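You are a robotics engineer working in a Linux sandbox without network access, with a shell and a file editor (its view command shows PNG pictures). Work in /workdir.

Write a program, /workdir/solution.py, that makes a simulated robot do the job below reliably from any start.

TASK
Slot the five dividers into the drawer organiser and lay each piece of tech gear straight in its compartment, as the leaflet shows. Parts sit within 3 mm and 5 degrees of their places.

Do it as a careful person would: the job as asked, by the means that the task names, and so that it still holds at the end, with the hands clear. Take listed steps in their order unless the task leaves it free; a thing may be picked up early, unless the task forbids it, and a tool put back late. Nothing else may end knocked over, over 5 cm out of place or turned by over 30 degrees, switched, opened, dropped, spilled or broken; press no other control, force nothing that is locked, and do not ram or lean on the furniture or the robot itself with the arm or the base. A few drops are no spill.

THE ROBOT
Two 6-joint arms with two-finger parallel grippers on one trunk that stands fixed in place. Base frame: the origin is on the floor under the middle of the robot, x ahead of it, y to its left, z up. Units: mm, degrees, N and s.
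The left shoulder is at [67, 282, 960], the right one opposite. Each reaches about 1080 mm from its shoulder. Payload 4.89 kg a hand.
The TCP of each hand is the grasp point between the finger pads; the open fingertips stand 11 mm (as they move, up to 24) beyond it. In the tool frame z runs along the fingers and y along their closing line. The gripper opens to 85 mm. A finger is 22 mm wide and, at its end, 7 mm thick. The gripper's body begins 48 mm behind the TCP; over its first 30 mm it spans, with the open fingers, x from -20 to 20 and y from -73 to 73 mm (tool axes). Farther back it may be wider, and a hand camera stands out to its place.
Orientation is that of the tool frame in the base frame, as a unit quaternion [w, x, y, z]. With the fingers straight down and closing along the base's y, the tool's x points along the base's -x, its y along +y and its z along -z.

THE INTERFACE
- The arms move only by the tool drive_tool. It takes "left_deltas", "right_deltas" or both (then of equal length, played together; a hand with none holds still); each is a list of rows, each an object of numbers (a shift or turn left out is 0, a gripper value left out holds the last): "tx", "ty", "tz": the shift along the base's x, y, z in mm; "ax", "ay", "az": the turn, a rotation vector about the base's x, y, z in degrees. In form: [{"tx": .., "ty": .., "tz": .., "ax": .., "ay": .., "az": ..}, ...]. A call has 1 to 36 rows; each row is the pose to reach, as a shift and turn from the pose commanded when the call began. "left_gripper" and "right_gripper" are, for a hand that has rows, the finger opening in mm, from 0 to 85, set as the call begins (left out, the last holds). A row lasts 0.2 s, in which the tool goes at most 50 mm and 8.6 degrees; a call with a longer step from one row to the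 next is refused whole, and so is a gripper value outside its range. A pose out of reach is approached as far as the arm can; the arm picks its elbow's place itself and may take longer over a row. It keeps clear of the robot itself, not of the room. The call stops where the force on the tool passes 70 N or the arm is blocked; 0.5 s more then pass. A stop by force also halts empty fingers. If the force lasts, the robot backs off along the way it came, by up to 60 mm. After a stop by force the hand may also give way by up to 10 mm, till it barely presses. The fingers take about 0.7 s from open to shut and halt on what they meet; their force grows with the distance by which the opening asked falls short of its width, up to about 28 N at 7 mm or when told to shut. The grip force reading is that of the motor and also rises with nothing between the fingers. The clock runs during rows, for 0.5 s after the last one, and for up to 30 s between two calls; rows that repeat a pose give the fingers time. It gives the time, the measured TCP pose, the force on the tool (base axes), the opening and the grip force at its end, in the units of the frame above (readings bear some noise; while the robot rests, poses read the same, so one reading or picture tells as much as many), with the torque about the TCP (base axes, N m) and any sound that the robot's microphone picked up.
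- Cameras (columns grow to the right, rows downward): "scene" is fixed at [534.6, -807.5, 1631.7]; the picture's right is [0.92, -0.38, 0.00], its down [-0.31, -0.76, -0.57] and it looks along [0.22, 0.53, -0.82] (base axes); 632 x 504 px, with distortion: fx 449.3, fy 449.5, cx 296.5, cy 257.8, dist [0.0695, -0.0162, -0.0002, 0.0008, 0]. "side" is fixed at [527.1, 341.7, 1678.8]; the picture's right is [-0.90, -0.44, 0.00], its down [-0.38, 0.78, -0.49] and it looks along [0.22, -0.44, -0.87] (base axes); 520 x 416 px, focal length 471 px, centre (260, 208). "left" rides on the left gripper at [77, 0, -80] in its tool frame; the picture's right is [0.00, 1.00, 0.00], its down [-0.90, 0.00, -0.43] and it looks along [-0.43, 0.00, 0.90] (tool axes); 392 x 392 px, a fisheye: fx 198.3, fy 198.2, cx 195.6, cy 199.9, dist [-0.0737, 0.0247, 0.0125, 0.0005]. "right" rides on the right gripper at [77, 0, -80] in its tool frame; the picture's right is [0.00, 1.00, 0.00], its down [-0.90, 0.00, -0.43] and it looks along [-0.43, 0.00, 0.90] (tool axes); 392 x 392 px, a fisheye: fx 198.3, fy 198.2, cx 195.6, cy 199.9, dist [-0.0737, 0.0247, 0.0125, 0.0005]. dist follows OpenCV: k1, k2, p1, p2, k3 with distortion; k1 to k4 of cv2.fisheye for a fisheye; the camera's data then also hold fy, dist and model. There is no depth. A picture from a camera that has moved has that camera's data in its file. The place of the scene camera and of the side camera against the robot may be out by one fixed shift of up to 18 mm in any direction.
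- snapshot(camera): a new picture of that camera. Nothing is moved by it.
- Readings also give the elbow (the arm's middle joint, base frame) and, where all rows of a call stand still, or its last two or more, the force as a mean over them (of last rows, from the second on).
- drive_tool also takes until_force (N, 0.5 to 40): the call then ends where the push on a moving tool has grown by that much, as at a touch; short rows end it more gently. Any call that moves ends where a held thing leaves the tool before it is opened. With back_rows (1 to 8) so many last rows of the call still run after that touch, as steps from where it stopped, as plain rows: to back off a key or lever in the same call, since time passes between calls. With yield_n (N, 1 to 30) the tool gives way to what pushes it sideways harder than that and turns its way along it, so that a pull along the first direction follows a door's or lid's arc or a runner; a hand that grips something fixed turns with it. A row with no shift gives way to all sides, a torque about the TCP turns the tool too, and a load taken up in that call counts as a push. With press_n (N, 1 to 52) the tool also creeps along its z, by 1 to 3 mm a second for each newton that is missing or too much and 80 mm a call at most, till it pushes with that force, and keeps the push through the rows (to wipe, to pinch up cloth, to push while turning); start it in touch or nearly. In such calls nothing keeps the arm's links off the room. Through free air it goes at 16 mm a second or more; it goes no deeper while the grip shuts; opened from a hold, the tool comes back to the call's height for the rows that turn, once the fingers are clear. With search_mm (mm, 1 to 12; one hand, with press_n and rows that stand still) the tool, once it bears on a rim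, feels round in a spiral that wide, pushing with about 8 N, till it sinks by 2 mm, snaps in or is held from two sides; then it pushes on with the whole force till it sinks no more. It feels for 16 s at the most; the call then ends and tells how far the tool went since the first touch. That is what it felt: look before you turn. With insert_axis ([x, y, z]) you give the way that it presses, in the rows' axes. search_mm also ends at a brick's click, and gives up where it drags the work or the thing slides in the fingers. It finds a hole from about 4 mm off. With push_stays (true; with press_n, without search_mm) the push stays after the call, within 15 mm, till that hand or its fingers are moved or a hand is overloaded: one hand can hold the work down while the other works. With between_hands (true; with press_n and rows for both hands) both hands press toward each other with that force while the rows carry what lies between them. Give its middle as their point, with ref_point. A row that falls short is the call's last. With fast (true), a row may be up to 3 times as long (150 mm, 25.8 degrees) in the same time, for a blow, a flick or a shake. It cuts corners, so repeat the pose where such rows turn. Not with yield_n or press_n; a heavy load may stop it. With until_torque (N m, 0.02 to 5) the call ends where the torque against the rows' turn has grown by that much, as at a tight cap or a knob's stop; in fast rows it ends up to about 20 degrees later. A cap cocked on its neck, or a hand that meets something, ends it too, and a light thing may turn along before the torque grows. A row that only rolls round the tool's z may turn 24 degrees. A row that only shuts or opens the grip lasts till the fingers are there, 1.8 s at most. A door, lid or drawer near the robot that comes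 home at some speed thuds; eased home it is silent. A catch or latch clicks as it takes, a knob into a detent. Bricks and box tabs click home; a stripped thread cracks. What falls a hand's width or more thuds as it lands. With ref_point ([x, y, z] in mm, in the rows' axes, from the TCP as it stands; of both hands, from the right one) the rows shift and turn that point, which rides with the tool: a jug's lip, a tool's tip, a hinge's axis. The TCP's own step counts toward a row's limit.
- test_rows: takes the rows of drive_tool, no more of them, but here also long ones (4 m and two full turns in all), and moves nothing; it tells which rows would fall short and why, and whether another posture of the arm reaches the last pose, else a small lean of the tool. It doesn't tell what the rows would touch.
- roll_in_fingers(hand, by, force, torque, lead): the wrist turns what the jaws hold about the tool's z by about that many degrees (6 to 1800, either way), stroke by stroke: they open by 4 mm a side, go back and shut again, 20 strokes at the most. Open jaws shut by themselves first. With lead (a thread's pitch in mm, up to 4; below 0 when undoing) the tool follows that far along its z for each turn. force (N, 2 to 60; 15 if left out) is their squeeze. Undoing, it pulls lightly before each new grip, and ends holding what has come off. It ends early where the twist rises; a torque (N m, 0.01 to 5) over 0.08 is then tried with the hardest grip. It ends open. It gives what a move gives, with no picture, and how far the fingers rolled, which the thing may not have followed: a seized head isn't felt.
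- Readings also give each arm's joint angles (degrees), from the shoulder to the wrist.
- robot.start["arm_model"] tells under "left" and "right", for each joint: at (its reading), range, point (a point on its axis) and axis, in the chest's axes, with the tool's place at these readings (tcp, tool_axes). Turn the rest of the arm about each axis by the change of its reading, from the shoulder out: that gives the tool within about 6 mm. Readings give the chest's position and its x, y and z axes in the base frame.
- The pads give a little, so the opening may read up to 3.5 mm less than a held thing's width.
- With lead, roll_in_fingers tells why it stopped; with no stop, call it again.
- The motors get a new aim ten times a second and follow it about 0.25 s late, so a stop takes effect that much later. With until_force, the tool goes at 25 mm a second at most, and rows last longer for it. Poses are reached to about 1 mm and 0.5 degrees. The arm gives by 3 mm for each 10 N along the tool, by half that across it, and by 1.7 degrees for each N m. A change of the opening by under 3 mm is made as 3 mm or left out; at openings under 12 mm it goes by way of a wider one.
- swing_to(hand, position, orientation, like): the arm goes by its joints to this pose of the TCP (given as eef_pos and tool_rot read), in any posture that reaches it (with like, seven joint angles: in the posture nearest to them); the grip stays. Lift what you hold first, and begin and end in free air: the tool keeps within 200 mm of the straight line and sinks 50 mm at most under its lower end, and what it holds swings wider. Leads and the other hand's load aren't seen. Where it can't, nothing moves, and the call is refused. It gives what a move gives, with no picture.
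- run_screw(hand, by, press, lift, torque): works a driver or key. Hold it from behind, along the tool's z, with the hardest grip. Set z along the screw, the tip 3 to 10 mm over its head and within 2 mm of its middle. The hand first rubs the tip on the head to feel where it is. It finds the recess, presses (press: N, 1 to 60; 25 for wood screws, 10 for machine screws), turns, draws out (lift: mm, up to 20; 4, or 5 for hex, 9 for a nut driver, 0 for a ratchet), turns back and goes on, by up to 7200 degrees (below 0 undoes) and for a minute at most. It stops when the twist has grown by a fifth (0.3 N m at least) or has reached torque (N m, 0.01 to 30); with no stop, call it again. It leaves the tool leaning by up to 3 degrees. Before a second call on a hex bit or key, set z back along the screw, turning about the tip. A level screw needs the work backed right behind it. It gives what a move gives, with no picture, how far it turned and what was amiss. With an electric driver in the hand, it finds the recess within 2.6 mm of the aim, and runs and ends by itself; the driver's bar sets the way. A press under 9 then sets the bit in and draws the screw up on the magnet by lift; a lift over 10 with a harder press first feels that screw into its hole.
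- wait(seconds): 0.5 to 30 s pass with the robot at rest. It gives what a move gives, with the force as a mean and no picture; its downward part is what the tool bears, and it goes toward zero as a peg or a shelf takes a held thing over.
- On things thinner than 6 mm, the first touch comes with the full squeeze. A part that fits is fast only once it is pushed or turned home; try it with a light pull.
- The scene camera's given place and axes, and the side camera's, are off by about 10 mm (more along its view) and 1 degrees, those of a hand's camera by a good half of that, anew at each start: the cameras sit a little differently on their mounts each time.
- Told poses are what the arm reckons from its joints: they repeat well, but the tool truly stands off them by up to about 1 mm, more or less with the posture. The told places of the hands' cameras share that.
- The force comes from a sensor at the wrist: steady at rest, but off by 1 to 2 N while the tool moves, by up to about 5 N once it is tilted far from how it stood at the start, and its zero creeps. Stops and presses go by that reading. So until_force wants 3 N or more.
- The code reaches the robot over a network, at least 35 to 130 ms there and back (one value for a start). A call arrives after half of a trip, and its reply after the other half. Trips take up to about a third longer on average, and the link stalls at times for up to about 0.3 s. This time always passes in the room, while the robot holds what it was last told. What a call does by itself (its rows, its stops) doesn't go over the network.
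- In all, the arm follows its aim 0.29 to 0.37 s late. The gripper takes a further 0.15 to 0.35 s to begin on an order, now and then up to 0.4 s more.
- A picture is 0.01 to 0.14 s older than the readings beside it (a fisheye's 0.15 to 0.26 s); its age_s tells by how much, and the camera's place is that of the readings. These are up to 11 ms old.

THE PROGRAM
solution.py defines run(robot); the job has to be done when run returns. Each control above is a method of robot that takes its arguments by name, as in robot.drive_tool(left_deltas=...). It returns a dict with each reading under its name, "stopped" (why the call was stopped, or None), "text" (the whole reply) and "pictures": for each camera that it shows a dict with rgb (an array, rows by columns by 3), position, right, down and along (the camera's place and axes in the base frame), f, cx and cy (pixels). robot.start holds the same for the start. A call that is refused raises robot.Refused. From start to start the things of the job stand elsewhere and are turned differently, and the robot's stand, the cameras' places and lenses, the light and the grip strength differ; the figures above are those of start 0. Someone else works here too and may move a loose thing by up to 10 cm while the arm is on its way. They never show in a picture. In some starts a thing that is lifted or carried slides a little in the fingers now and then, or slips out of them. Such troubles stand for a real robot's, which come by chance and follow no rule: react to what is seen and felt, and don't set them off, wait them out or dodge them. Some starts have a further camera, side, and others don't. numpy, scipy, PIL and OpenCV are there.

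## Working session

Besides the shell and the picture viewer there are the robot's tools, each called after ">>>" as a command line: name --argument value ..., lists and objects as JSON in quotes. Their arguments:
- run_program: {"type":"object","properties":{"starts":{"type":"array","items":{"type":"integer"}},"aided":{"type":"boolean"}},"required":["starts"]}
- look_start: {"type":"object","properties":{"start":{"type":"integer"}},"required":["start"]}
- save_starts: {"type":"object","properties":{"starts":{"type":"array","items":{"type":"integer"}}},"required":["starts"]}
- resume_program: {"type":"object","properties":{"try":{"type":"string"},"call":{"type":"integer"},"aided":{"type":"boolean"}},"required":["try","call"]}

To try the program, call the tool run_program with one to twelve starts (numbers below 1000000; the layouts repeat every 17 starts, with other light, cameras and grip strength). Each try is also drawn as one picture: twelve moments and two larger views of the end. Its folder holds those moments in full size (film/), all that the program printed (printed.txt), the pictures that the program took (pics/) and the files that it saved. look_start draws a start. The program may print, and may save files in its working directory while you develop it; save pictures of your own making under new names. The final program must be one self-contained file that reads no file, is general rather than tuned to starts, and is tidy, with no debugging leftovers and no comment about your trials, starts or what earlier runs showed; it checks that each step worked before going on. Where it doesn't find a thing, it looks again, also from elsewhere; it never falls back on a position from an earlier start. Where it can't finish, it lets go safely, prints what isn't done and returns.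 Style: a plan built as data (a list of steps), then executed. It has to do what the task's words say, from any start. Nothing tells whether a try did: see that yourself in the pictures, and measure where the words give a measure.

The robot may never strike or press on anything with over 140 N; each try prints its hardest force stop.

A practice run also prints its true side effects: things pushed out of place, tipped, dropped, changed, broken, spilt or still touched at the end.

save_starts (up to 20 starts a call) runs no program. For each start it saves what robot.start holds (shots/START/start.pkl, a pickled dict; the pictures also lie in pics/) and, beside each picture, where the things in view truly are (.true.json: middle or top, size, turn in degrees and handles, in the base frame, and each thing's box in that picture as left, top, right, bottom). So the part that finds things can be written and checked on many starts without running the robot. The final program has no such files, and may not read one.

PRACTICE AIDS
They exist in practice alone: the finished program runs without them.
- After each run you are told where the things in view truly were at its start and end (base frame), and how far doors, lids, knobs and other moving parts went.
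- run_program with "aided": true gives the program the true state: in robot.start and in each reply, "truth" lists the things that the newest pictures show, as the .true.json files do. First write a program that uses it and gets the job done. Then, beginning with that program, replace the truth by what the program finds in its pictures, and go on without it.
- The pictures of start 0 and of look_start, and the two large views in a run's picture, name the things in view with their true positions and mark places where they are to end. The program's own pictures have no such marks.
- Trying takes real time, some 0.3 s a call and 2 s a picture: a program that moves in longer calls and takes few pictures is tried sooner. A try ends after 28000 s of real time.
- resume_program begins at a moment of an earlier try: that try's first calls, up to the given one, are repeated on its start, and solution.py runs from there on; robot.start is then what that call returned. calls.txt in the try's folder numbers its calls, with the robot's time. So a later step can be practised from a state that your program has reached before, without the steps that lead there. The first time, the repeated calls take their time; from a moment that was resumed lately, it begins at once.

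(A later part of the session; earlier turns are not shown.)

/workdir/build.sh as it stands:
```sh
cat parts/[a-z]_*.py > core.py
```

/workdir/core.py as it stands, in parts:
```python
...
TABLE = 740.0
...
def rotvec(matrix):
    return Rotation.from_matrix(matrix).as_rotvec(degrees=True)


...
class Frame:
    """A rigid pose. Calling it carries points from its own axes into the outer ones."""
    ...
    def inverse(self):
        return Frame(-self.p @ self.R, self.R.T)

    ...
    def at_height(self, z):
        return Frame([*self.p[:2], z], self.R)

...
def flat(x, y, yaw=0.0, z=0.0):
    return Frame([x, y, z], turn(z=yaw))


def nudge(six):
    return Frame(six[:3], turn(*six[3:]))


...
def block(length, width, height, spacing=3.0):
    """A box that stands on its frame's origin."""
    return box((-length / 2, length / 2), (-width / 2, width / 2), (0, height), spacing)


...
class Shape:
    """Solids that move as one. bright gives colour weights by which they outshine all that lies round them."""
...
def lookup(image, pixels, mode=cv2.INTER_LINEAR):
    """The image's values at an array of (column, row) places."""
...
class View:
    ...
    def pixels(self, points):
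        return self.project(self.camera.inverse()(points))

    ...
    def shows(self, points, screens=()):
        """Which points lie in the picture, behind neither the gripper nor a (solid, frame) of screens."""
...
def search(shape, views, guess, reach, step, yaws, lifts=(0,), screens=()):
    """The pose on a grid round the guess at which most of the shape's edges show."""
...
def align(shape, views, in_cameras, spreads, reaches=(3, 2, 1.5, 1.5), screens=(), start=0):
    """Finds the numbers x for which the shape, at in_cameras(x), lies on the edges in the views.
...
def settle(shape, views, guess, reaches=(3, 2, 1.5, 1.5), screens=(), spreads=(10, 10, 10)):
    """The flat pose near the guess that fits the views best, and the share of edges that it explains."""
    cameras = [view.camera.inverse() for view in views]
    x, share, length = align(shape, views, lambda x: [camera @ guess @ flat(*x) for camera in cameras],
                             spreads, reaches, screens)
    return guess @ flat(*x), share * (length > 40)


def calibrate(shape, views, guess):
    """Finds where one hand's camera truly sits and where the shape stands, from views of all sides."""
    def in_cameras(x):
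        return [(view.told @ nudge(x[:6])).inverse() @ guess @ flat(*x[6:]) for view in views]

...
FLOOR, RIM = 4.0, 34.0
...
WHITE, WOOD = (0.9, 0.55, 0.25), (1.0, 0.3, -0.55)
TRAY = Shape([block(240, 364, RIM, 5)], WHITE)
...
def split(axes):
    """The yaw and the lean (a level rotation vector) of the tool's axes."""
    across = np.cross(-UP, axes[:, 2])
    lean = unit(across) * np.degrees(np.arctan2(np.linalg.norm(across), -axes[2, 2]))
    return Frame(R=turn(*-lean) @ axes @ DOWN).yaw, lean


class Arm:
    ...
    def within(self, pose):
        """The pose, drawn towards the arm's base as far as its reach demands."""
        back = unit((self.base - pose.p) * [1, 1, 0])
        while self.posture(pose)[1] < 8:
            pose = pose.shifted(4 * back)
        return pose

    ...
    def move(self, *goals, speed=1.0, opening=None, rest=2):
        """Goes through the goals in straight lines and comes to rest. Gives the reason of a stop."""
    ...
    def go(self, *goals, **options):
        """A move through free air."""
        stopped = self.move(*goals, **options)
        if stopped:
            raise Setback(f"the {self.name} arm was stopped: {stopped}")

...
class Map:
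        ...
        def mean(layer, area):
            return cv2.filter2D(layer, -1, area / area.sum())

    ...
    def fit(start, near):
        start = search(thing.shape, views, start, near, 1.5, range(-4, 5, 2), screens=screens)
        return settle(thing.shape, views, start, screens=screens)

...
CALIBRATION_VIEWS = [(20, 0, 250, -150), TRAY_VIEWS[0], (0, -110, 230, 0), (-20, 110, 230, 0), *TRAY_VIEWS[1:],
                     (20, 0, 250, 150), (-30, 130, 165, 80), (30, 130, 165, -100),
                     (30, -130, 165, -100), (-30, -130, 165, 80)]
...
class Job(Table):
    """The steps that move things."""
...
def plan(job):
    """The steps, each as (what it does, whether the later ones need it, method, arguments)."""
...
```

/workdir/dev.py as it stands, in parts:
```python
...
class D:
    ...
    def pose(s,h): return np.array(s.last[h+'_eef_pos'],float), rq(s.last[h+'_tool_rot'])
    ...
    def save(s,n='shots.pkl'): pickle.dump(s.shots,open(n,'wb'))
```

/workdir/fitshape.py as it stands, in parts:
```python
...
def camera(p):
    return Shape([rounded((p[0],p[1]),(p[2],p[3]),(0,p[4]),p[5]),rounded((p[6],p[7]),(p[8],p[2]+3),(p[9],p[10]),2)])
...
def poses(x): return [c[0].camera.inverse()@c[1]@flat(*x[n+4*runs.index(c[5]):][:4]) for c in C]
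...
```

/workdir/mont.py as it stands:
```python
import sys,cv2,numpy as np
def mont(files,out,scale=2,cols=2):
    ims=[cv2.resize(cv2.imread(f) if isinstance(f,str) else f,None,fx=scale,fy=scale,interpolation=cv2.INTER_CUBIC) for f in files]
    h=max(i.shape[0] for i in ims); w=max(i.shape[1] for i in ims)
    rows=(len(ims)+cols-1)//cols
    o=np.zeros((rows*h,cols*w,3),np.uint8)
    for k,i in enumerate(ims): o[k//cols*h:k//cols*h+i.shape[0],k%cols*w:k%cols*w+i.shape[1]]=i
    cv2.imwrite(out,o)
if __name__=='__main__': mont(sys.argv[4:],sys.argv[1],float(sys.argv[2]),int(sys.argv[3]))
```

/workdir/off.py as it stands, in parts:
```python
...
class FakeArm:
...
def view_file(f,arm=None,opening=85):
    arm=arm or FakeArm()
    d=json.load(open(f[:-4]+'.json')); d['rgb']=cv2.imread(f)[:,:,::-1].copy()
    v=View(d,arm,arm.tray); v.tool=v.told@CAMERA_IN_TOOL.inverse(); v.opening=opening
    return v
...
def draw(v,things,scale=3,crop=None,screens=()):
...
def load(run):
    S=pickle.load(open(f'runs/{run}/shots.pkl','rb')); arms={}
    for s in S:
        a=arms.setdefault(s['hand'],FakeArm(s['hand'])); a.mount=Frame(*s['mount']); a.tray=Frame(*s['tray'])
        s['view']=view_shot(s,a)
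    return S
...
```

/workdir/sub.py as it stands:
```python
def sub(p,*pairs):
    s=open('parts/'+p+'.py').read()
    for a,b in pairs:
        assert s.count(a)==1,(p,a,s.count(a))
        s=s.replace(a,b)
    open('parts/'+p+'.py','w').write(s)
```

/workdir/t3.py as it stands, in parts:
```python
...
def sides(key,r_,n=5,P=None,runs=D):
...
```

```bash
cd /workdir && cat > t50.py <<'E'
from off import *
import sys
def cal_views(run,hand,k=0):
    fs=sorted(glob.glob(f'runs/{run}/pics/*_{hand}.png'))[1:]
    return fs[12*k],fs[12*k+1:12*k+12]
if __name__=='__main__':
  for run,(x,y,yaw) in (('048_start107',(731,-211,-5)),('048_start110',(730,-218,5)),('048_start108',(721,-220,0)),('048_start109',(712,-186,0))):
    for hand in('right','left'):
        f0,fs=cal_views(run,hand); arm=FakeArm(hand); arm.tray=flat(x,y,yaw,740)
        view=view_file(f0,arm)
        guess=search(TRAY,[view],Frame((730,-160,740)) if hand=='right' else Frame(arm.tray.p),(104,168),8,range(-24,25,3),range(-27,28,9)).at_height(740)
        V=[view_file(f,arm) for f in fs]
        mount,tray,share=calibrate(TRAY,V,guess)
        for v in V: v.camera=v.told@mount
        print(run,hand,guess.p.round(),round(guess.yaw),'->',mount.p.round(1),rotvec(mount.R).round(2),tray.p.round(1),round(tray.yaw,2),round(share,3),[round(settle(TRAY,[v],tray,(1.5,),spreads=(.01,.01,.01))[1],2) for v in V])
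        if hand=='left' and run[-3:] in('107','110'):
            ims=[draw(v,[(TRAY,tray)],1) for v in V]; ims.append(0*ims[0])
            cv2.imwrite(f'c_{run[-3:]}.png',np.vstack([np.hstack(ims[4*r:4*r+4]) for r in range(3)]))
E
python t50.py
```

```text
048_start107 right [ 746. -216.  740.] -6 -> [ 4.8 -5.6 -6.3] [ 0.75 -0.17 -0.06] [ 731.  -211.6  740. ] -5.16 0.988 [np.float64(0.97), np.float64(1.0), np.float64(0.98), np.float64(1.0), np.float64(1.0), np.float64(1.0), np.float64(0.98), np.float64(1.0), np.float64(0.97), np.float64(1.0), np.float64(0.98)]
048_start107 left [ 747. -195.  740.] -6 -> [  1.9  14.7 -22.2] [ 0.61 -1.71  2.63] [ 743.7 -204.9  740. ] -8.22 0.508 [np.float64(0.7), np.float64(0.65), np.float64(0.39), np.float64(0.79), np.float64(0.66), np.float64(0.61), np.float64(0.2), np.float64(0.46), np.float64(0.49), np.float64(0.33), np.float64(0.37)]
048_start110 right [ 730. -240.  740.] 6 -> [-0.3 -2.7  5. ] [0.49 0.   0.74] [ 730.1 -217.2  740. ] 4.9 0.972 [np.float64(0.99), np.float64(1.0), np.float64(0.99), np.float64(0.93), np.float64(1.0), np.float64(0.99), np.float64(0.96), np.float64(0.85), np.float64(0.99), np.float64(1.0), np.float64(1.0)]
048_start110 left [ 730. -242.  740.] 6 -> [ -6.3  -1.8 -13. ] [-0.94  1.94 -0.71] [ 722.5 -236.8  740. ] 7.05 0.445 [np.float64(0.69), np.float64(0.39), np.float64(0.36), np.float64(0.22), np.float64(0.39), np.float64(0.31), np.float64(0.68), np.float64(0.46), np.float64(0.58), np.float64(0.09), np.float64(0.63)]
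048_start108 right [ 714. -224.  740.] 0 -> [-1.2  5.3  4.7] [-0.24  0.18  0.12] [ 721.2 -220.5  740. ] -0.3 0.993 [np.float64(1.0), np.float64(1.0), np.float64(1.0), np.float64(1.0), np.float64(1.0), np.float64(1.0), np.float64(1.0), np.float64(1.0), np.float64(1.0), np.float64(1.0), np.float64(0.92)]
048_start108 left [ 713. -220.  740.] 0 -> [ 3.8  0.4 12.3] [-0.16  0.03  0.02] [ 721.4 -218.7  740. ] -0.21 0.998 [np.float64(1.0), np.float64(1.0), np.float64(1.0), np.float64(1.0), np.float64(1.0), np.float64(1.0), np.float64(1.0), np.float64(0.98), np.float64(1.0), np.float64(1.0), np.float64(1.0)]
048_start109 right [ 706. -184.  740.] 0 -> [-2.2  0.5  5.7] [-0.15  0.16  0.49] [ 710.9 -185.1  740. ] -0.5 0.976 [np.float64(0.99), np.float64(0.93), np.float64(1.0), np.float64(1.0), np.float64(1.0), np.float64(0.92), np.float64(1.0), np.float64(0.94), np.float64(1.0), np.float64(1.0), np.float64(0.94)]
048_start109 left [ 712. -178.  740.] 0 -> [-3.4 -1.  -9.5] [-0.92 -0.77  0.13] [ 710.8 -186.   740. ] -0.44 0.989 [np.float64(1.0), np.float64(1.0), np.float64(1.0), np.float64(0.97), np.float64(1.0), np.float64(0.98), np.float64(1.0), np.float64(1.0), np.float64(0.99), np.float64(1.0), np.float64(0.99)]
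```

View /workdir/c_107.png

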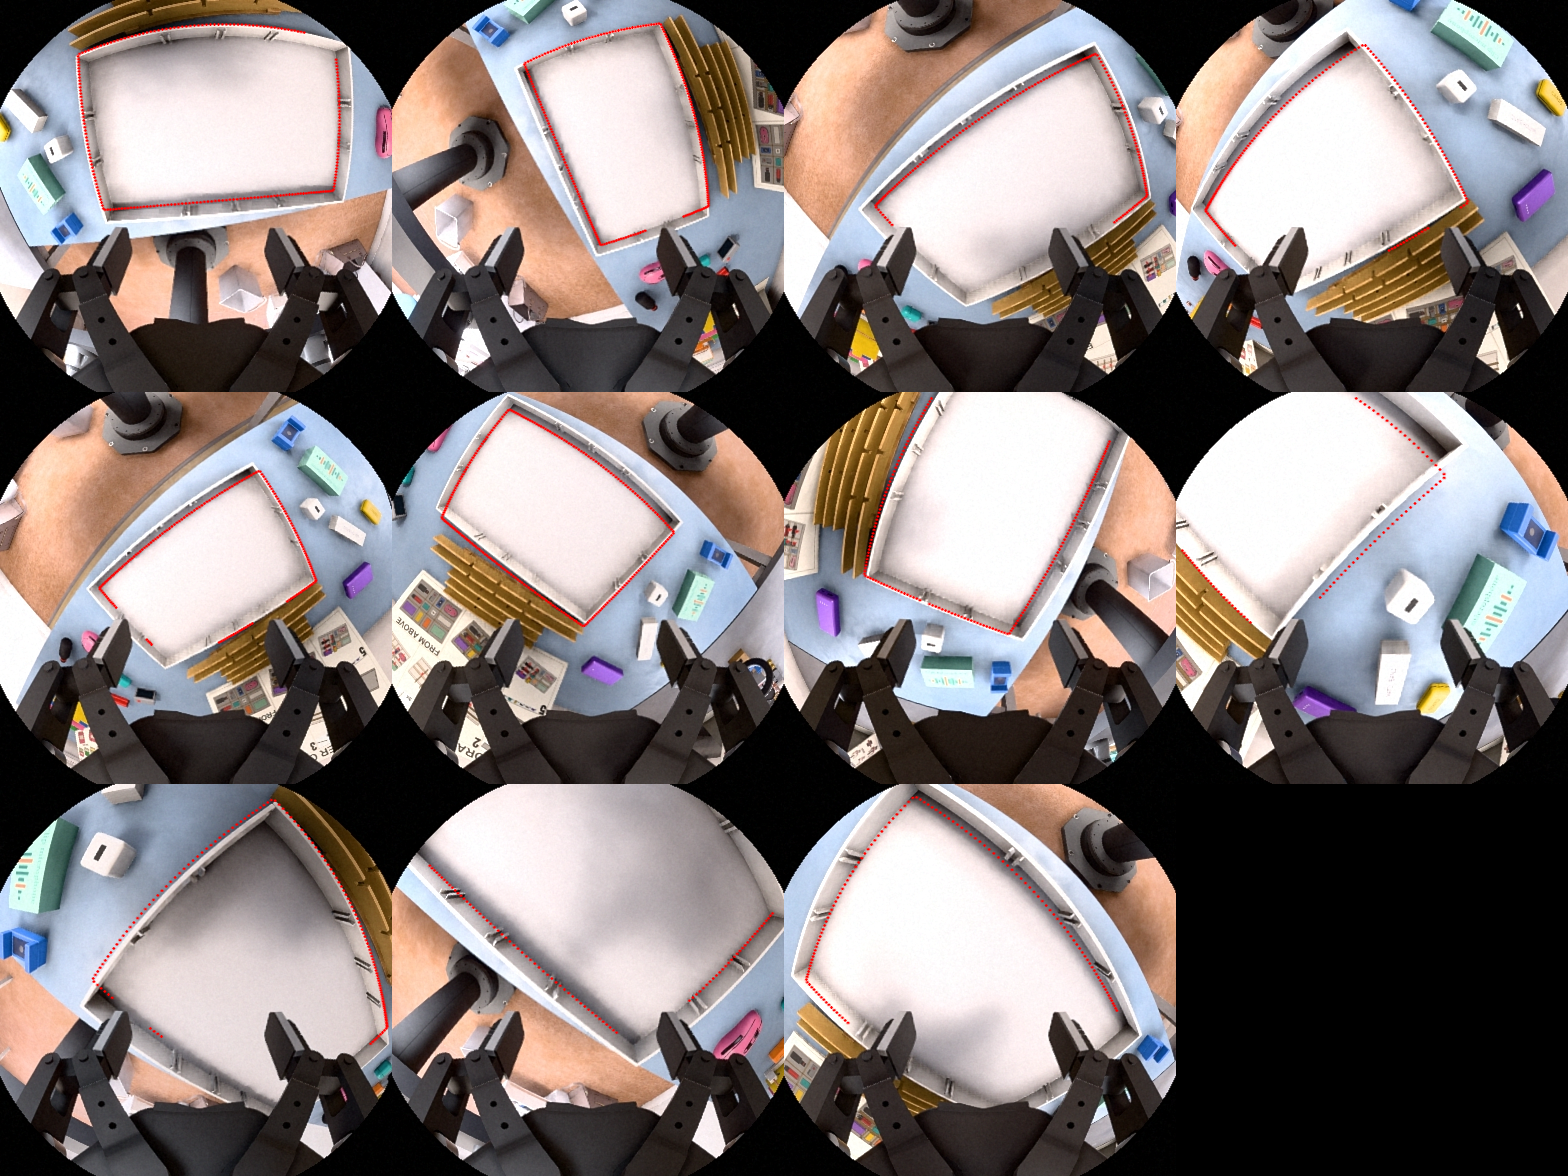

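```bash
cd /workdir && cat > t51.py <<'E'
"""collect calibration sets"""
from off import *
import re,os
sets={}
for d in sorted(glob.glob('runs/0[2-9]*_start*')):
    st=int(d.split('start')[1])
    for hand in('right','left'):
        fs=sorted(glob.glob(f'{d}/pics/*_{hand}.png'),key=lambda f:int(os.path.basename(f).split('_')[0]))
        fs=[f for f in fs if not os.path.basename(f).startswith('000')]
        if len(fs)<12: continue
        z=[json.load(open(f[:-4]+'.json'))['position'][2]-740 for f in fs[:12]]
        if np.allclose(z,[320]+[c[2] for c in CALIBRATION_VIEWS],atol=4): sets[st,hand]=fs[:12]
print(len(sets),sorted(sets)); pickle.dump(sets,open('calsets.pkl','wb'))
E
python t51.py; sed -n 112,131p runs/048_start108/calls.txt
```

```text
52 [(1, 'left'), (1, 'right'), (2, 'left'), (2, 'right'), (3, 'left'), (3, 'right'), (4, 'left'), (4, 'right'), (5, 'left'), (5, 'right'), (6, 'left'), (6, 'right'), (7, 'left'), (7, 'right'), (8, 'left'), (8, 'right'), (9, 'left'), (9, 'right'), (10, 'left'), (10, 'right'), (11, 'left'), (11, 'right'), (12, 'left'), (12, 'right'), (13, 'left'), (13, 'right'), (14, 'left'), (14, 'right'), (15, 'left'), (15, 'right'), (16, 'left'), (16, 'right'), (101, 'left'), (101, 'right'), (102, 'left'), (102, 'right'), (103, 'left'), (103, 'right'), (104, 'left'), (104, 'right'), (105, 'left'), (105, 'right'), (106, 'left'), (106, 'right'), (107, 'left'), (107, 'right'), (108, 'left'), (108, 'right'), (109, 'left'), (109, 'right'), (110, 'left'), (110, 'right')]
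112 296.5 s snapshot
113 301.6 s drive_tool
114 304.5 s drive_tool
115 304.6 s snapshot
116 309.8 s drive_tool
117 312.2 s drive_tool
118 312.3 s snapshot
119 317.4 s drive_tool
120 319.7 s drive_tool
121 319.8 s snapshot
122 322.8 s drive_tool
123 322.8 s snapshot
124 331.1 s drive_tool
125 331.2 s snapshot
126 335.3 s drive_tool
127 337.6 s drive_tool
128 338.9 s drive_tool
129 339.4 s drive_tool
130 344.5 s drive_tool
131 346.5 s drive_tool
```

```bash
cd /workdir && cat > t52.py <<'E'
"""reference calibrations and per-view search success for several weights"""
from off import *
from multiprocessing import Pool
cv2.setNumThreads(1)
sets=pickle.load(open('calsets.pkl','rb'))
spreads=np.array([8, 8, 14, 1, 1, 1, 30, 30, 5])
def views(key):
    arm=FakeArm(key[1]); return [view_file(f,arm) for f in sets[key]]
def ref(key):
    V=views(key)
    for bright in ((1,0,-0.6),WHITE,(1,.2,-1)):
        sh=Shape(TRAY.solids,bright)
        guess=search(sh,V[:1],Frame((730,-160,740)),(104,168),8,range(-24,25,3),range(-27,28,9)).at_height(740)
        mount,tray,share=calibrate(sh,V[1:],guess)
        x0=np.r_[mount.p,rotvec(mount.R),0,0,0]
        x,share,_=align(TRAY,V[1:],lambda x:[(v.told@nudge(x[:6])).inverse()@tray@flat(*x[6:]) for v in V[1:]],spreads,(4,3,2,1.5,1.5),start=x0)
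        if share>.85: break
    return key,(x[:6],(tray@flat(*x[6:])).p,(tray@flat(*x[6:])).yaw,share,bright)
if __name__=='__main__':
    R=dict(Pool(2).map(ref,sorted(sets)))
    pickle.dump(R,open('calref.pkl','wb'))
    for k,r in R.items(): print(k,r[0].round(1),round(r[3],2),r[4] if r[4]!=(1,0,-0.6) else '')
E
time OMP_NUM_THREADS=1 OPENBLAS_NUM_THREADS=1 python t52.py
```

```text
(1, 'left') [-0.9  4.2 -1.   0.4 -0.2 -0. ] 0.92 
(1, 'right') [ -6.    1.7 -17.1  -0.1   0.1   0.2] 0.99 
(2, 'left') [ 0.1 -7.2  8.2  0.1  0.4  0.5] 1.0 
(2, 'right') [-1.3  0.6  2.3 -0.6  0.3 -0.5] 1.0 
(3, 'left') [3.9 1.2 4.5 0.1 0.1 0.2] 1.0 
(3, 'right') [-2.7 -2.7 10.7 -0.7  0.   0.3] 1.0 
(4, 'left') [-1.6  0.7 -6.7 -0.5 -0.5 -0.4] 0.99 
(4, 'right') [-1.5  3.5  0.8 -0.  -0.   0.5] 1.0 
(5, 'left') [ 0.3 -1.4  4.2 -0.4 -0.2 -0.7] 1.0 
(5, 'right') [ 2.3  6.2 -8.4  0.1  0.4  0.6] 0.99 
(6, 'left') [ 2.5  0.9  0.6  0.2  0.2 -0.4] 0.99 
(6, 'right') [-2.  -0.7 -6.  -0.7 -0.9  0.3] 0.95 
(7, 'left') [ 6.1 -2.3  3.2  0.3  0.3 -0.7] 1.0 
(7, 'right') [-1.6  0.6  5.   0.1  0.  -0.1] 0.94 
(8, 'left') [  1.2  -2.9 -10.1  -0.6   0.8   0.1] 0.99 
(8, 'right') [ 1.9 -4.6  3.9 -0.3  0.2 -0. ] 0.99 
(9, 'left') [-4.5 -0.4  7.6 -0.3 -0.1  0.1] 0.98 
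(9, 'right') [-3.7 -7.4 -3.8 -0.4 -0.   0.2] 0.98 
(10, 'left') [-1.6 -4.7 -0.3 -0.5 -0.   0.3] 0.99 
(10, 'right') [-0.1 -1.  -2.6  0.1 -0.2  0.1] 0.98 
(11, 'left') [ 7.9 -1.  -6.1  0.4 -0.1  0.3] 0.94 
(11, 'right') [-0.1 -5.4  3.6 -0.4  0.7 -0.9] 0.97 
(12, 'left') [-0.2 -2.6 16.5 -0.2  0.3 -0.6] 1.0 
(12, 'right') [ 2.   4.8 13.5 -0.3  0.3  0. ] 1.0 
(13, 'left') [-2.4 -5.2 -1.   0.3  0.2 -0.1] 0.98 
(13, 'right') [-1.5 -7.3 -6.7  0.1 -0.3  0.6] 0.97 
(14, 'left') [ 2.4 -0.7 -4.  -0.5 -0.1  0.1] 0.98 
(14, 'right') [ 1.6 -0.8  7.1  0.4  0.3  0.4] 0.98 
(15, 'left') [ 3.8  4.4  3.8  0.2 -0.2  0.2] 1.0 
(15, 'right') [-1.4 -0.8  0.  -0.5 -0.3  0.6] 1.0 
(16, 'left') [-2.7 -2.7  3.8 -0.2  0.2  0.3] 0.98 
(16, 'right') [2.5 0.6 2.8 0.4 0.4 0.3] 0.97 
(101, 'left') [ 1.4 -0.3  5.2 -0.1 -0.4  0.6] 0.98 
(101, 'right') [ 3.2  1.4 -7.3  0.3  0.  -0. ] 0.98 
(102, 'left') [ 1.9  2.5  1.1 -0.1  0.1  0.1] 1.0 
(102, 'right') [ 1.7  4.  -6.8 -0.7  0.4  0.4] 0.98 
(103, 'left') [-0.2 -9.   0.9 -0.   0.2 -0.3] 0.97 
(103, 'right') [  1.4   2.  -10.4  -0.4   0.1  -0.5] 1.0 
(104, 'left') [-0.8  1.4 -7.6 -0.4 -0.2 -0.2] 1.0 
(104, 'right') [-2.2 -4.  -6.9  0.3 -0.  -0.8] 1.0 
(105, 'left') [ 4.1 -0.7  0.6  1.  -0.2 -0.4] 1.0 
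(105, 'right') [ -5.7   0.8 -10.7  -0.3   0.    0.4] 0.99 
(106, 'left') [ 3.1  1.8 -8.  -0.7  0.1  0.2] 0.99 
(106, 'right') [-2.4 -1.2  2.1 -0.4 -0.1 -0.1] 0.99 
(107, 'left') [-1.   7.4 -0.6  0.6 -0.3 -0.2] 0.98 
(107, 'right') [ 4.8 -5.6 -6.3  0.8 -0.2 -0.1] 0.99 
(108, 'left') [ 3.8  0.4 12.3 -0.2  0.   0. ] 1.0 
(108, 'right') [-1.2  5.3  4.7 -0.2  0.2  0.1] 0.99 
(109, 'left') [-3.4 -1.  -9.5 -0.9 -0.8  0.1] 0.99 
(109, 'right') [-2.2  0.5  5.7 -0.2  0.2  0.5] 0.98 
(110, 'left') [ 1.4 -1.   8.6  0.1  0.4  0.3] 0.8 (1, 0.2, -1)
(110, 'right') [-0.3 -2.7  5.   0.5  0.   0.7] 0.97 
real	1m24.904s
user	2m14.155s
sys	0m4.789s
```

```bash
cd /workdir && cat > t53.py <<'E'
from t52 import *
R=pickle.load(open('calref.pkl','rb')); key=(110,'left'); V=views(key); x,p,yaw,*_=R[key]; tray=flat(*p[:2],yaw,740); print(p,yaw)
for v in V: v.camera=v.told@nudge(x)
for b in (WHITE,(1,0,-.6),(1.2,.3,-.7)): print(b,[float(round(settle(Shape(TRAY.solids,b),[v],tray,(1.5,),spreads=(.01,.01,.01))[1],2)) for v in V])
cv2.imwrite('a.png',np.vstack([np.hstack([bgr(V[k]) for k in ks]) for ks in ((1,3,5),(7,8,11))]))
E
python t53.py
```

```text
[ 730.04110013 -218.60145156  740.        ] 4.852553587479156
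(0.9, 0.55, 0.25) [0.85, 0.8, 0.79, 0.83, 0.98, 0.86, 0.77, 0.71, 0.88, 0.7, 0.63, 0.93]
(1, 0, -0.6) [0.84, 0.74, 0.79, 0.83, 0.95, 0.86, 0.76, 0.66, 0.83, 0.49, 0.63, 0.91]
(1.2, 0.3, -0.7) [0.84, 0.8, 0.79, 0.83, 0.97, 0.86, 0.77, 0.71, 0.88, 0.55, 0.63, 0.93]
```

View /workdir/a.png

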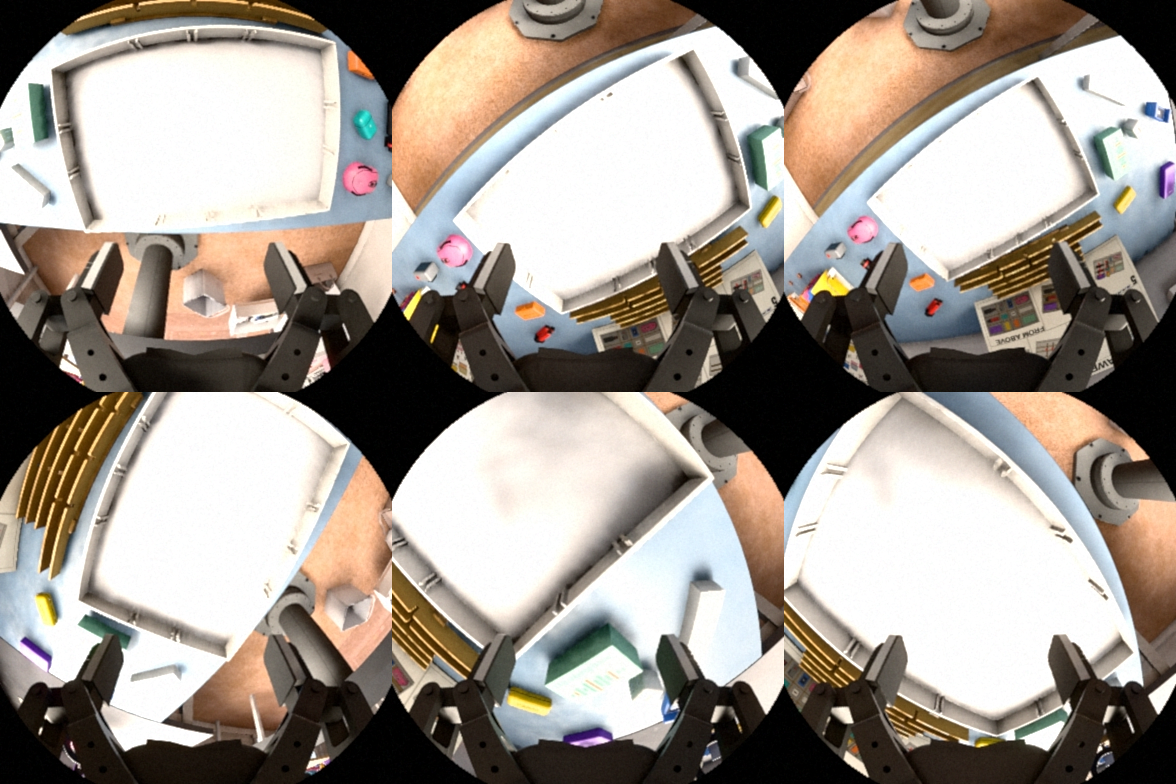

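```bash
cd /workdir && cat > t54.py <<'E'
from t52 import *
R=pickle.load(open('calref.pkl','rb'))
W=[WHITE,(1,0,-.6),(1.6,0,-1),(1.6,.4,-1.5),(2,0,-1.6),(1.4,.5,-1.1)]
def one(key):
    V=views(key); x,p,yaw,*_=R[key]; tray=flat(*p[:2],yaw,740); out=[]
    guess=tray@flat(10,-12,2); c=TRAY.solids[0].corners
    for b in W:
        sh=Shape(TRAY.solids,b); e=[]
        for k,v in enumerate(V):
            g=search(sh,[v],Frame((730,-160,740)),(104,168),8,range(-24,25,3),range(-27,28,9)) if k==0 else search(sh,[v],guess,42,6,(-3,0,3),range(-27,28,9))
            a=(v.camera.inverse()@g)(c); t=((v.told@nudge(x)).inverse()@tray)(c)
            e.append(np.linalg.norm((a-t).mean(0)))
        out.append(e)
    return out
if __name__=='__main__':
    K=sorted(sets); E=np.array(Pool(2).map(one,K)); np.save('t54.npy',E)
    for i,b in enumerate(W):
        bad=(E[:,i,1:]>12).sum(1)
        print(b,'first: max',E[:,i,0].max().round(),'n>15',(E[:,i,0]>15).sum(),'| bad views total',bad.sum(),'worst',[(K[j],int(bad[j])) for j in np.argsort(-bad)[:5]])
E
time OMP_NUM_THREADS=1 OPENBLAS_NUM_THREADS=1 python t54.py
```

```text
(0.9, 0.55, 0.25) first: max 35.0 n>15 4 | bad views total 115 worst [((110, 'left'), 9), ((107, 'left'), 8), ((1, 'left'), 6), ((7, 'right'), 6), ((110, 'right'), 6)]
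(1, 0, -0.6) first: max 7.0 n>15 0 | bad views total 114 worst [((110, 'left'), 6), ((7, 'right'), 5), ((13, 'right'), 5), ((7, 'left'), 4), ((10, 'right'), 3)]
(1.6, 0, -1) first: max 7.0 n>15 0 | bad views total 108 worst [((110, 'left'), 6), ((7, 'right'), 5), ((12, 'left'), 4), ((7, 'left'), 4), ((8, 'right'), 3)]
(1.6, 0.4, -1.5) first: max 7.0 n>15 0 | bad views total 138 worst [((10, 'right'), 6), ((7, 'right'), 5), ((9, 'right'), 5), ((13, 'right'), 5), ((12, 'left'), 4)]
(2, 0, -1.6) first: max 7.0 n>15 0 | bad views total 160 worst [((10, 'right'), 6), ((105, 'left'), 6), ((9, 'right'), 5), ((3, 'left'), 5), ((13, 'right'), 5)]
(1.4, 0.5, -1.1) first: max 7.0 n>15 0 | bad views total 102 worst [((110, 'left'), 7), ((7, 'right'), 6), ((12, 'left'), 4), ((7, 'left'), 4), ((9, 'right'), 3)]
real	7m11.763s
user	11m55.730s
sys	0m37.056s
```

```bash
cd /workdir && python -c "
import numpy as np
E=np.load('t54.npy')
for i in (0,1,2,5): print(i,(E[:,i]>12).sum(0), 'worst count among far views',np.sort((E[:,i,1:8]>12).sum(1))[-6:])
"; cat parts/e_finding.py
```

```text
0 [ 4  4  3 10  2  5  4  7 15 24 27 14] worst count among far views [2 3 3 3 4 7]
1 [ 0  1  1  2  2  0  0  1 29 21 37 20] worst count among far views [0 1 1 1 2 2]
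2 [ 0  2  1  2  2  0  0  1 23 22 36 19] worst count among far views [0 1 1 1 2 3]
5 [ 0  2  1  1  1  1  1  3 19 23 37 13] worst count among far views [0 1 1 1 3 4]

# ---------------------------------------------------------------- finding the gear

def likeness(tints, thing, fallen=False):
    """How like the thing's the tints are, from 0 to 1. A fallen thing may show its back, and be lighter or darker."""
    def like(tint):
        shaded = tints - np.clip(tints - tint, -0.15, 0.15) * UP * fallen
        along = shaded @ unit(np.array(tint))
        aside = np.linalg.norm(shaded, axis=-1) ** 2 - along ** 2
        strength = np.tanh(1.3 * np.maximum(along, 0) / np.linalg.norm(tint))
        return strength * np.exp(-aside / (0.06 + 0.4 * np.abs(along)) ** 2)

    return np.maximum(like(thing.tint), like(thing.back_tint) if fallen and thing.back_tint else 0)


class Map:
    """What the views show, from above, of a level rectangle round a centre."""
    STEP, YAWS = 3.0, range(0, 180, 10)

    def __init__(self, views, centre, reach, height):
        xs, ys = (np.arange(-r, r, self.STEP) for r in reach)
        self.grid = centre + np.stack(np.meshgrid(xs, ys, [0], indexing="ij"), -1)[:, :, 0]
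        points = self.grid + height * UP
        shown = np.array([view.shows(points) for view in views], np.float32)
        self.weights = shown / np.maximum(shown.sum(0), 1)
        self.tints = np.array([view.tints(view.pixels(points)) for view in views])
        colours = np.array([lookup(cv2.GaussianBlur(view.rgb, (0, 0), 0.8), view.pixels(points)) for view in views])
        dx, dy = np.gradient(colours, axis=(1, 2))
        slopes = [np.linalg.norm(dx * np.cos(a) + dy * np.sin(a), axis=-1) for a in np.radians(self.YAWS)]
        clear = np.tanh(np.maximum(slopes - np.roll(slopes, 9, 0), 0) / 10)
        self.edges = [cv2.dilate((way * self.weights).sum(0), np.ones((2, 2))) for way in clear]

    def blobs(self, thing):
        """The likeliest poses of the thing, by the colour and the four edges of its top."""
        def mean(layer, area):
            return cv2.filter2D(layer, -1, area / area.sum())

        offsets = np.moveaxis(np.mgrid[-22:23, -22:23], 0, -1) * self.STEP
        match, merits = (likeness(self.tints, thing) * self.weights).sum(0), []
        for k, yaw in enumerate(self.YAWS):
            local = offsets @ turn(z=yaw)[:2, :2]
            beyond = np.concatenate([local, -local], -1) - np.tile(thing.size[:2], 2) / 2
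            gap, side = beyond.max(-1), beyond.argmax(-1)
            edges = [mean(self.edges[(k + 9 * n) % 18], (np.abs(gap + 0.5) < 1.8) & (side == n)) for n in range(4)]
            colour = mean(match, gap < -3) - mean(match, (gap > 8) & (gap < 17))
            merits.append((colour + np.min(edges, 0) + np.mean(edges, 0)) / 3)
        best, which = np.max(merits, 0), np.argmax(merits, 0)
        peaks = np.argwhere((best == cv2.dilate(best, np.ones((17, 17)))) & (best > max(0.25, 0.6 * best.max())))
        peaks = sorted(map(tuple, peaks), key=lambda peak: -best[peak])[:4]
        return [Frame(self.grid[peak], turn(z=self.YAWS[which[peak]])) for peak in peaks]


def mark_strength(thing, views, pose):
    """How clearly the thing's mark shows where this pose would have it, from -1 to 1."""
    middle, run, aside, weights = map(np.array, thing.mark)
    lines = middle + np.linspace(-1, 1, 9)[:, None] * run + np.array([0, -1, 1])[:, None, None] * aside
    levels = [lookup(view.rgb, view.pixels(pose(lines))).mean(1) @ weights
              for view in views if view.shows(pose(lines[0])).all()]
    return np.tanh(np.sum(np.reshape(levels, (-1, 3)) @ [1, -0.5, -0.5]) / max(len(levels), 1) / 25)


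def colour_fill(thing, views, pose, fallen=False):
    """How far the thing's colour fills its outline, from 0 to 1."""
    points = pose(thing.middle + (thing.bulk.points[::3] - thing.middle) * np.array([0.3, 0.55, 0.8])[:, None, None])
    return np.mean([likeness(view.tints(view.pixels(points)), thing, fallen).mean() for view in views
                    if view.shows(points[0]).mean() > 0.5] or 0)


def clutter(thing, views, pose):
    """How far other colours than the table's lie round the thing's outline, from 0 to 1."""
    shares = []
    for view in views:
        _, pixels, normals, _ = view.edges(thing.shape, view.camera.inverse() @ pose)
        if len(pixels) > 30:
            middle = view.pixels(pose(thing.middle))
            outer = view.tints(middle + (pixels - middle) * 1.15 + 4 * normals)
            shares.append(np.tanh((outer[:, :2] ** 2).sum(1) / 0.05).mean())
    return np.mean(shares or 1)


def pinpoint(thing, views, guess, reach, yaws, screens=()):
    """The thing's pose near a guess, the right way round, and how well the views bear it out (0 to 1)."""
    def fit(start, near):
        start = search(thing.shape, views, start, near, 1.5, range(-4, 5, 2), screens=screens)
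        return settle(thing.shape, views, start, screens=screens)

    pose, share = fit(search(thing.shape, views, guess, reach, 3, yaws, screens=screens), 3)
    if not thing.mark:
        return pose, share
    fits = [(pose, share), fit(pose @ flat(0, 0, thing.period / 2), 7.5)]
    fits = [(pose, share * (0.6 + 0.4 * mark_strength(thing, views, pose))) for pose, share in fits]
    return max(fits, key=lambda fit: fit[1])


def candidates(things, views, centre, reach):
    """(merit, thing, pose) for whatever looks like one of the things within reach (x, y) of the centre."""
    low, high = (Map(views, centre, reach, height) for height in (19, 35))
    found = []
    for thing in things:
        outline = thing.shape.edges(300 * UP)[0]
        sway = 18 if thing.size[0] > 80 else 90
        yaws = [yaw + flip for yaw in range(-sway, sway + 1, 6) for flip in range(0, thing.period, 180)]
        for guess in (high if outline[:, 2].mean() > 27 else low).blobs(thing):
            pose, belief = pinpoint(thing, views, guess, 12, yaws)
            found.append((belief + 0.6 * (colour_fill(thing, views, pose) - clutter(thing, views, pose)), thing, pose))
    return [candidate for candidate in found if candidate[0] > 0.55]


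def assign(found):
    """Gives each thing its best candidate that no other thing has a better claim to."""
    poses = {}
    for _, thing, pose in sorted(found, key=lambda candidate: -candidate[0]):
        taken = any(other.bulk.depth(there.inverse()(pose.p + 10 * UP)) < 8 for other, there in poses.items())
        if thing not in poses and not taken:
            poses[thing] = pose
    return poses
```

```bash
cd /workdir && python - <<'E'
from sub import sub
sub('c_things',('''TRAY = Shape([block(240, 364, RIM, 5)], WHITE)
''','''TRAY = Shape([block(240, 364, RIM, 5)], WHITE)
TRAY_BY_HUE = Shape(TRAY.solids, (1.3, 0, -0.8))    # the table is bluer than the rim, which a shaded wall is not
'''))
sub('b_vision',('''def calibrate(shape, views, guess):
    """Finds where one hand's camera truly sits and where the shape stands, from views of all sides."""
''','''def calibrate(shape, views, guess, rough):
    """Finds where one hand's camera truly sits and where the shape stands, from views of all sides.

    The first estimate comes from a search for the rough shape in the views from farther off.
    """
'''),('''        return np.r_[np.ravel([pose(corners) for pose in in_cameras(x)]) - np.ravel(seen), 4 * x / spreads]
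''','''        poses = in_cameras(x)
        return np.r_[np.ravel([poses[k](corners) - pose(corners) for k, pose in seen.items()]), 4 * x / spreads]
'''),('''    seen = [(view.camera.inverse() @ search(shape, [view], guess, 42, 6, (-3, 0, 3), range(-27, 28, 9)))(corners)
            for view in views]
''','''    seen = {k: view.camera.inverse() @ search(rough, [view], guess, 42, 6, (-3, 0, 3), range(-27, 28, 9))
            for k, view in enumerate(views) if view.camera.p[2] > guess.p[2] + 200}
'''))
sub('g_job',('''            guess = search(TRAY, [view], origin @ flat(x + 50, y), (104, 168), 8, range(-24, 25, 3), range(-27, 28, 9))
            camera = view.camera.inverse()
            if align(TRAY, [view], lambda x: [camera @ guess @ nudge(x)], (9, 9, 9, 2, 2, 2), (6, 4, 3, 2))[1] > 0.65:
''','''            guess, camera = origin @ flat(x + 50, y), view.camera.inverse()
            guess = search(TRAY_BY_HUE, [view], guess, (104, 168), 8, range(-24, 25, 3), range(-27, 28, 9))
            if align(TRAY, [view], lambda x: [camera @ guess @ nudge(x)], (9, 9, 9, 2, 2, 2), (6, 4, 3, 2))[1] > enough:
'''),('''        for x, y in ((-50, 0), (-50, -100), (-50, 100), (-110, 0)):
''','''        for x, y, enough in ((-50, 0, 0.65), (-50, -100, 0.62), (-50, 100, 0.58), (-110, 0, 0.52)):
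'''),('''        for _ in range(3):
            TAG("calibrate")
''','''        for enough in (0.76, 0.68, 0.6):
            TAG("calibrate")
'''),('''            mount, tray, share = calibrate(TRAY, self.views(arm, guess, places), guess)
''','''            views = self.views(arm, guess, places)
            fits = [calibrate(TRAY, views, guess, rough) for rough in (TRAY_BY_HUE, TRAY)]
            mount, tray, share = max(fits, key=lambda fit: fit[2])
'''),('''            if share > 0.8:
                arm.mount''','''            if share > enough:
                arm.mount'''),
('''        tray, share = settle(TRAY, views, search(TRAY, views, guess, 30, 3, range(-4, 5)), (4, 3, 2, 1.5, 1.5))
''','''        tray, share = settle(TRAY, views, search(TRAY_BY_HUE, views, guess, 30, 3, range(-4, 5)), (4, 3, 2, 1.5, 1.5))
'''))
sub('h_job',('''        arm.go(arm.within(arm.aim.at_height(max(arm.aim.p[2], TABLE + 140))))
''','''        for _ in range(2):      # the stop that tells of a slip may come a call late
            if not arm.move(arm.within(arm.aim.at_height(max(arm.aim.p[2], TABLE + 140)))):
                break
'''),('''def run(robot):
    job = Job(robot)
    for what, needed, step, *arguments in plan(job):
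        try:
            step(*arguments)
''','''def persist(step, *arguments):
    """Runs a step, and again after a setback, three times at the most."""
    for _ in range(2):
        with suppress(Setback):
            return step(*arguments)
    return step(*arguments)


def run(robot):
    job = Job(robot)
    for what, needed, *step in plan(job):
        try:
            persist(*step)
'''))
E
sh build.sh; awk 'length>120' core.py | grep -v -E "LOG|NOTE" ; cat > t55.py <<'E'
from t52 import *
R=pickle.load(open('calref.pkl','rb'))
def one(key):
    V=views(key); x,p,yaw,*_=R[key]
    guess=flat(*p[:2],yaw,740)@flat(-9,12,-1.5)
    m,t,s=calibrate(TRAY,V[1:],guess,TRAY_BY_HUE)
    return key,round(np.linalg.norm(m.p-x[:3]),1),round(np.linalg.norm(t.p-p),1),round(s,2)
if __name__=='__main__':
    out=Pool(2).map(one,sorted(sets)); print(max(o[1] for o in out),max(o[2] for o in out),sorted(out,key=lambda o:o[3])[:4])
E
time OMP_NUM_THREADS=1 OPENBLAS_NUM_THREADS=1 python t55.py
```

```text
0.0 0.0 [((110, 'left'), np.float64(0.0), np.float64(0.0), np.float64(0.8)), ((1, 'left'), np.float64(0.0), np.float64(0.0), np.float64(0.92)), ((11, 'left'), np.float64(0.0), np.float64(0.0), np.float64(0.94)), ((6, 'right'), np.float64(0.0), np.float64(0.0), np.float64(0.95))]
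real	0m41.326s
user	1m11.101s
sys	0m2.921s
```

>>> save_starts --starts '[200,201,202,203,204,205,206,207,208,209,210,211,212,213,214,215,216,217,218,219]'

```text
shots/200: start.pkl, pics/000_scene.true.json, pics/000_right.true.json, pics/000_left.true.json, pics/000_side.true.json
shots/201: start.pkl, pics/000_scene.true.json, pics/000_right.true.json, pics/000_left.true.json, pics/000_side.true.json
shots/202: start.pkl, pics/000_scene.true.json, pics/000_right.true.json, pics/000_left.true.json, pics/000_side.true.json
shots/203: start.pkl, pics/000_scene.true.json, pics/000_right.true.json, pics/000_left.true.json, pics/000_side.true.json
shots/204: start.pkl, pics/000_scene.true.json, pics/000_right.true.json, pics/000_left.true.json, pics/000_side.true.json
shots/205: start.pkl, pics/000_scene.true.json, pics/000_right.true.json, pics/000_left.true.json, pics/000_side.true.json
shots/206: start.pkl, pics/000_scene.true.json, pics/000_right.true.json, pics/000_left.true.json, pics/000_side.true.json
shots/207: start.pkl, pics/000_scene.true.json, pics/000_right.true.json, pics/000_left.true.json, pics/000_side.true.json
shots/208: start.pkl, pics/000_scene.true.json, pics/000_right.true.json, pics/000_left.true.json, pics/000_side.true.json
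shots/209: start.pkl, pics/000_scene.true.json, pics/000_right.true.json, pics/000_left.true.json, pics/000_side.true.json
shots/210: start.pkl, pics/000_scene.true.json, pics/000_right.true.json, pics/000_left.true.json, pics/000_side.true.json
shots/211: start.pkl, pics/000_scene.true.json, pics/000_right.true.json, pics/000_left.true.json, pics/000_side.true.json
shots/212: start.pkl, pics/000_scene.true.json, pics/000_right.true.json, pics/000_left.true.json, pics/000_side.true.json
shots/213: start.pkl, pics/000_scene.true.json, pics/000_right.true.json, pics/000_left.true.json, pics/000_side.true.json
shots/214: start.pkl, pics/000_scene.true.json, pics/000_right.true.json, pics/000_left.true.json, pics/000_side.true.json
shots/215: start.pkl, pics/000_scene.true.json, pics/000_right.true.json, pics/000_left.true.json, pics/000_side.true.json
shots/216: start.pkl, pics/000_scene.true.json, pics/000_right.true.json, pics/000_left.true.json, pics/000_side.true.json
shots/217: start.pkl, pics/000_scene.true.json, pics/000_right.true.json, pics/000_left.true.json, pics/000_side.true.json
shots/218: start.pkl, pics/000_scene.true.json, pics/000_right.true.json, pics/000_left.true.json, pics/000_side.true.json
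shots/219: start.pkl, pics/000_scene.true.json, pics/000_right.true.json, pics/000_left.true.json, pics/000_side.true.json
```

>>> save_starts --starts '[220,221,222,223,224,225,226,227,228,229,230,231,232,233,234,235,236,237,238,239]'

```text
shots/220: start.pkl, pics/000_scene.true.json, pics/000_right.true.json, pics/000_left.true.json, pics/000_side.true.json
shots/221: start.pkl, pics/000_scene.true.json, pics/000_right.true.json, pics/000_left.true.json, pics/000_side.true.json
shots/222: start.pkl, pics/000_scene.true.json, pics/000_right.true.json, pics/000_left.true.json, pics/000_side.true.json
shots/223: start.pkl, pics/000_scene.true.json, pics/000_right.true.json, pics/000_left.true.json, pics/000_side.true.json
shots/224: start.pkl, pics/000_scene.true.json, pics/000_right.true.json, pics/000_left.true.json, pics/000_side.true.json
shots/225: start.pkl, pics/000_scene.true.json, pics/000_right.true.json, pics/000_left.true.json, pics/000_side.true.json
shots/226: start.pkl, pics/000_scene.true.json, pics/000_right.true.json, pics/000_left.true.json, pics/000_side.true.json
shots/227: start.pkl, pics/000_scene.true.json, pics/000_right.true.json, pics/000_left.true.json, pics/000_side.true.json
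shots/228: start.pkl, pics/000_scene.true.json, pics/000_right.true.json, pics/000_left.true.json, pics/000_side.true.json
shots/229: start.pkl, pics/000_scene.true.json, pics/000_right.true.json, pics/000_left.true.json, pics/000_side.true.json
shots/230: start.pkl, pics/000_scene.true.json, pics/000_right.true.json, pics/000_left.true.json, pics/000_side.true.json
shots/231: start.pkl, pics/000_scene.true.json, pics/000_right.true.json, pics/000_left.true.json, pics/000_side.true.json
shots/232: start.pkl, pics/000_scene.true.json, pics/000_right.true.json, pics/000_left.true.json, pics/000_side.true.json
shots/233: start.pkl, pics/000_scene.true.json, pics/000_right.true.json, pics/000_left.true.json, pics/000_side.true.json
shots/234: start.pkl, pics/000_scene.true.json, pics/000_right.true.json, pics/000_left.true.json, pics/000_side.true.json
shots/235: start.pkl, pics/000_scene.true.json, pics/000_right.true.json, pics/000_left.true.json, pics/000_side.true.json
shots/236: start.pkl, pics/000_scene.true.json, pics/000_right.true.json, pics/000_left.true.json, pics/000_side.true.json
shots/237: start.pkl, pics/000_scene.true.json, pics/000_right.true.json, pics/000_left.true.json, pics/000_side.true.json
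shots/238: start.pkl, pics/000_scene.true.json, pics/000_right.true.json, pics/000_left.true.json, pics/000_side.true.json
shots/239: start.pkl, pics/000_scene.true.json, pics/000_right.true.json, pics/000_left.true.json, pics/000_side.true.json
```

```bash
cd /workdir; cat > t56.py <<'E'
from off import *
import os
rows=[]
src={k:f'shots/{k}/pics' for k in list(range(17))+list(range(200,240))}
src.update({int(d.split('start')[1]):d+'/pics' for d in glob.glob('runs/04[678]_start1??')})
for k,d in sorted(src.items()):
    r=[k]
    for hand in('left','right'):
        v=view_file(f'{d}/000_{hand}.png')
        ys=range(0,300,10) if hand=='left' else range(-700,-400,10)
        P=np.array([(x,y,740) for x in range(600,1000,10) for y in ys],float); P=P[v.shows(P)]
        c=lookup(v.rgb,v.pixels(P)) if len(P)>20 else np.zeros((1,3))
        g=v.rgb[100:220,100:300,1]; noise=np.median(np.abs(g-cv2.blur(g,(3,3))))
        sharp=np.percentile(np.abs(cv2.Laplacian(cv2.GaussianBlur(v.rgb[...,1],(0,0),.6),cv2.CV_32F)),99.5)
        r+=[np.median(c[:,0]),(c[:,0]>235).mean(),np.median(c[:,2]-c[:,0]),noise,sharp]
    rows.append(r)
A=np.array(rows); np.save('cond.npy',A)
for name,col,sg in(('L red',1,-1),('L sat',2,-1),('L dark',1,1),('L blue-',3,1),('L noise',4,-1),('L blur',5,1),('R red',6,-1),('R dark',6,1),('R blue-',8,1),('R noise',9,-1),('R blur',10,1)):
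    o=np.argsort(sg*A[:,col])[:9]; print(name,' '.join(f'{int(A[i,0])}:{A[i,col]:.3g}' for i in o),'| median',np.median(A[:,col]).round(2))
E
python t56.py
```

```text
L red 1:222 110:219 210:211 234:204 208:202 236:198 219:197 15:195 223:192 | median 170.64
L sat 110:0.388 1:0.309 230:0.22 9:0.182 234:0.163 208:0.147 4:0.14 225:0.111 106:0.11 | median 0.04
L dark 0:127 109:129 222:131 12:134 224:141 220:141 205:144 16:144 13:144 | median 170.64
L blue- 9:18 110:24 232:24.9 0:26.3 105:28.6 1:29.6 109:33.4 10:35.8 220:36 | median 49.62
L noise 214:1.56 231:1.56 209:1.56 5:1.44 213:1.44 106:1.44 215:1.44 216:1.44 223:1.44 | median 0.89
L blur 222:33.4 228:35.1 11:36.6 5:36.9 234:38.4 202:39.1 4:42.4 109:42.8 215:45.2 | median 65.71
R red 7:180 239:178 228:176 208:176 202:175 222:175 103:169 110:169 216:167 | median 142.4
R dark 224:92.5 204:104 12:108 207:111 5:111 213:112 203:114 106:116 105:121 | median 142.4
R blue- 105:25.1 209:29.9 207:31.8 224:32.1 225:32.4 107:32.8 236:33.1 222:33.7 212:36.3 | median 45.3
R noise 101:1.56 238:1.56 239:1.56 234:1.44 237:1.44 212:1.33 208:1.33 1:1.33 5:1.33 | median 0.89
R blur 217:29.1 10:31.3 218:32.3 216:34.5 224:36.8 215:37.6 103:38 233:38.2 1:38.7 | median 58.9
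```

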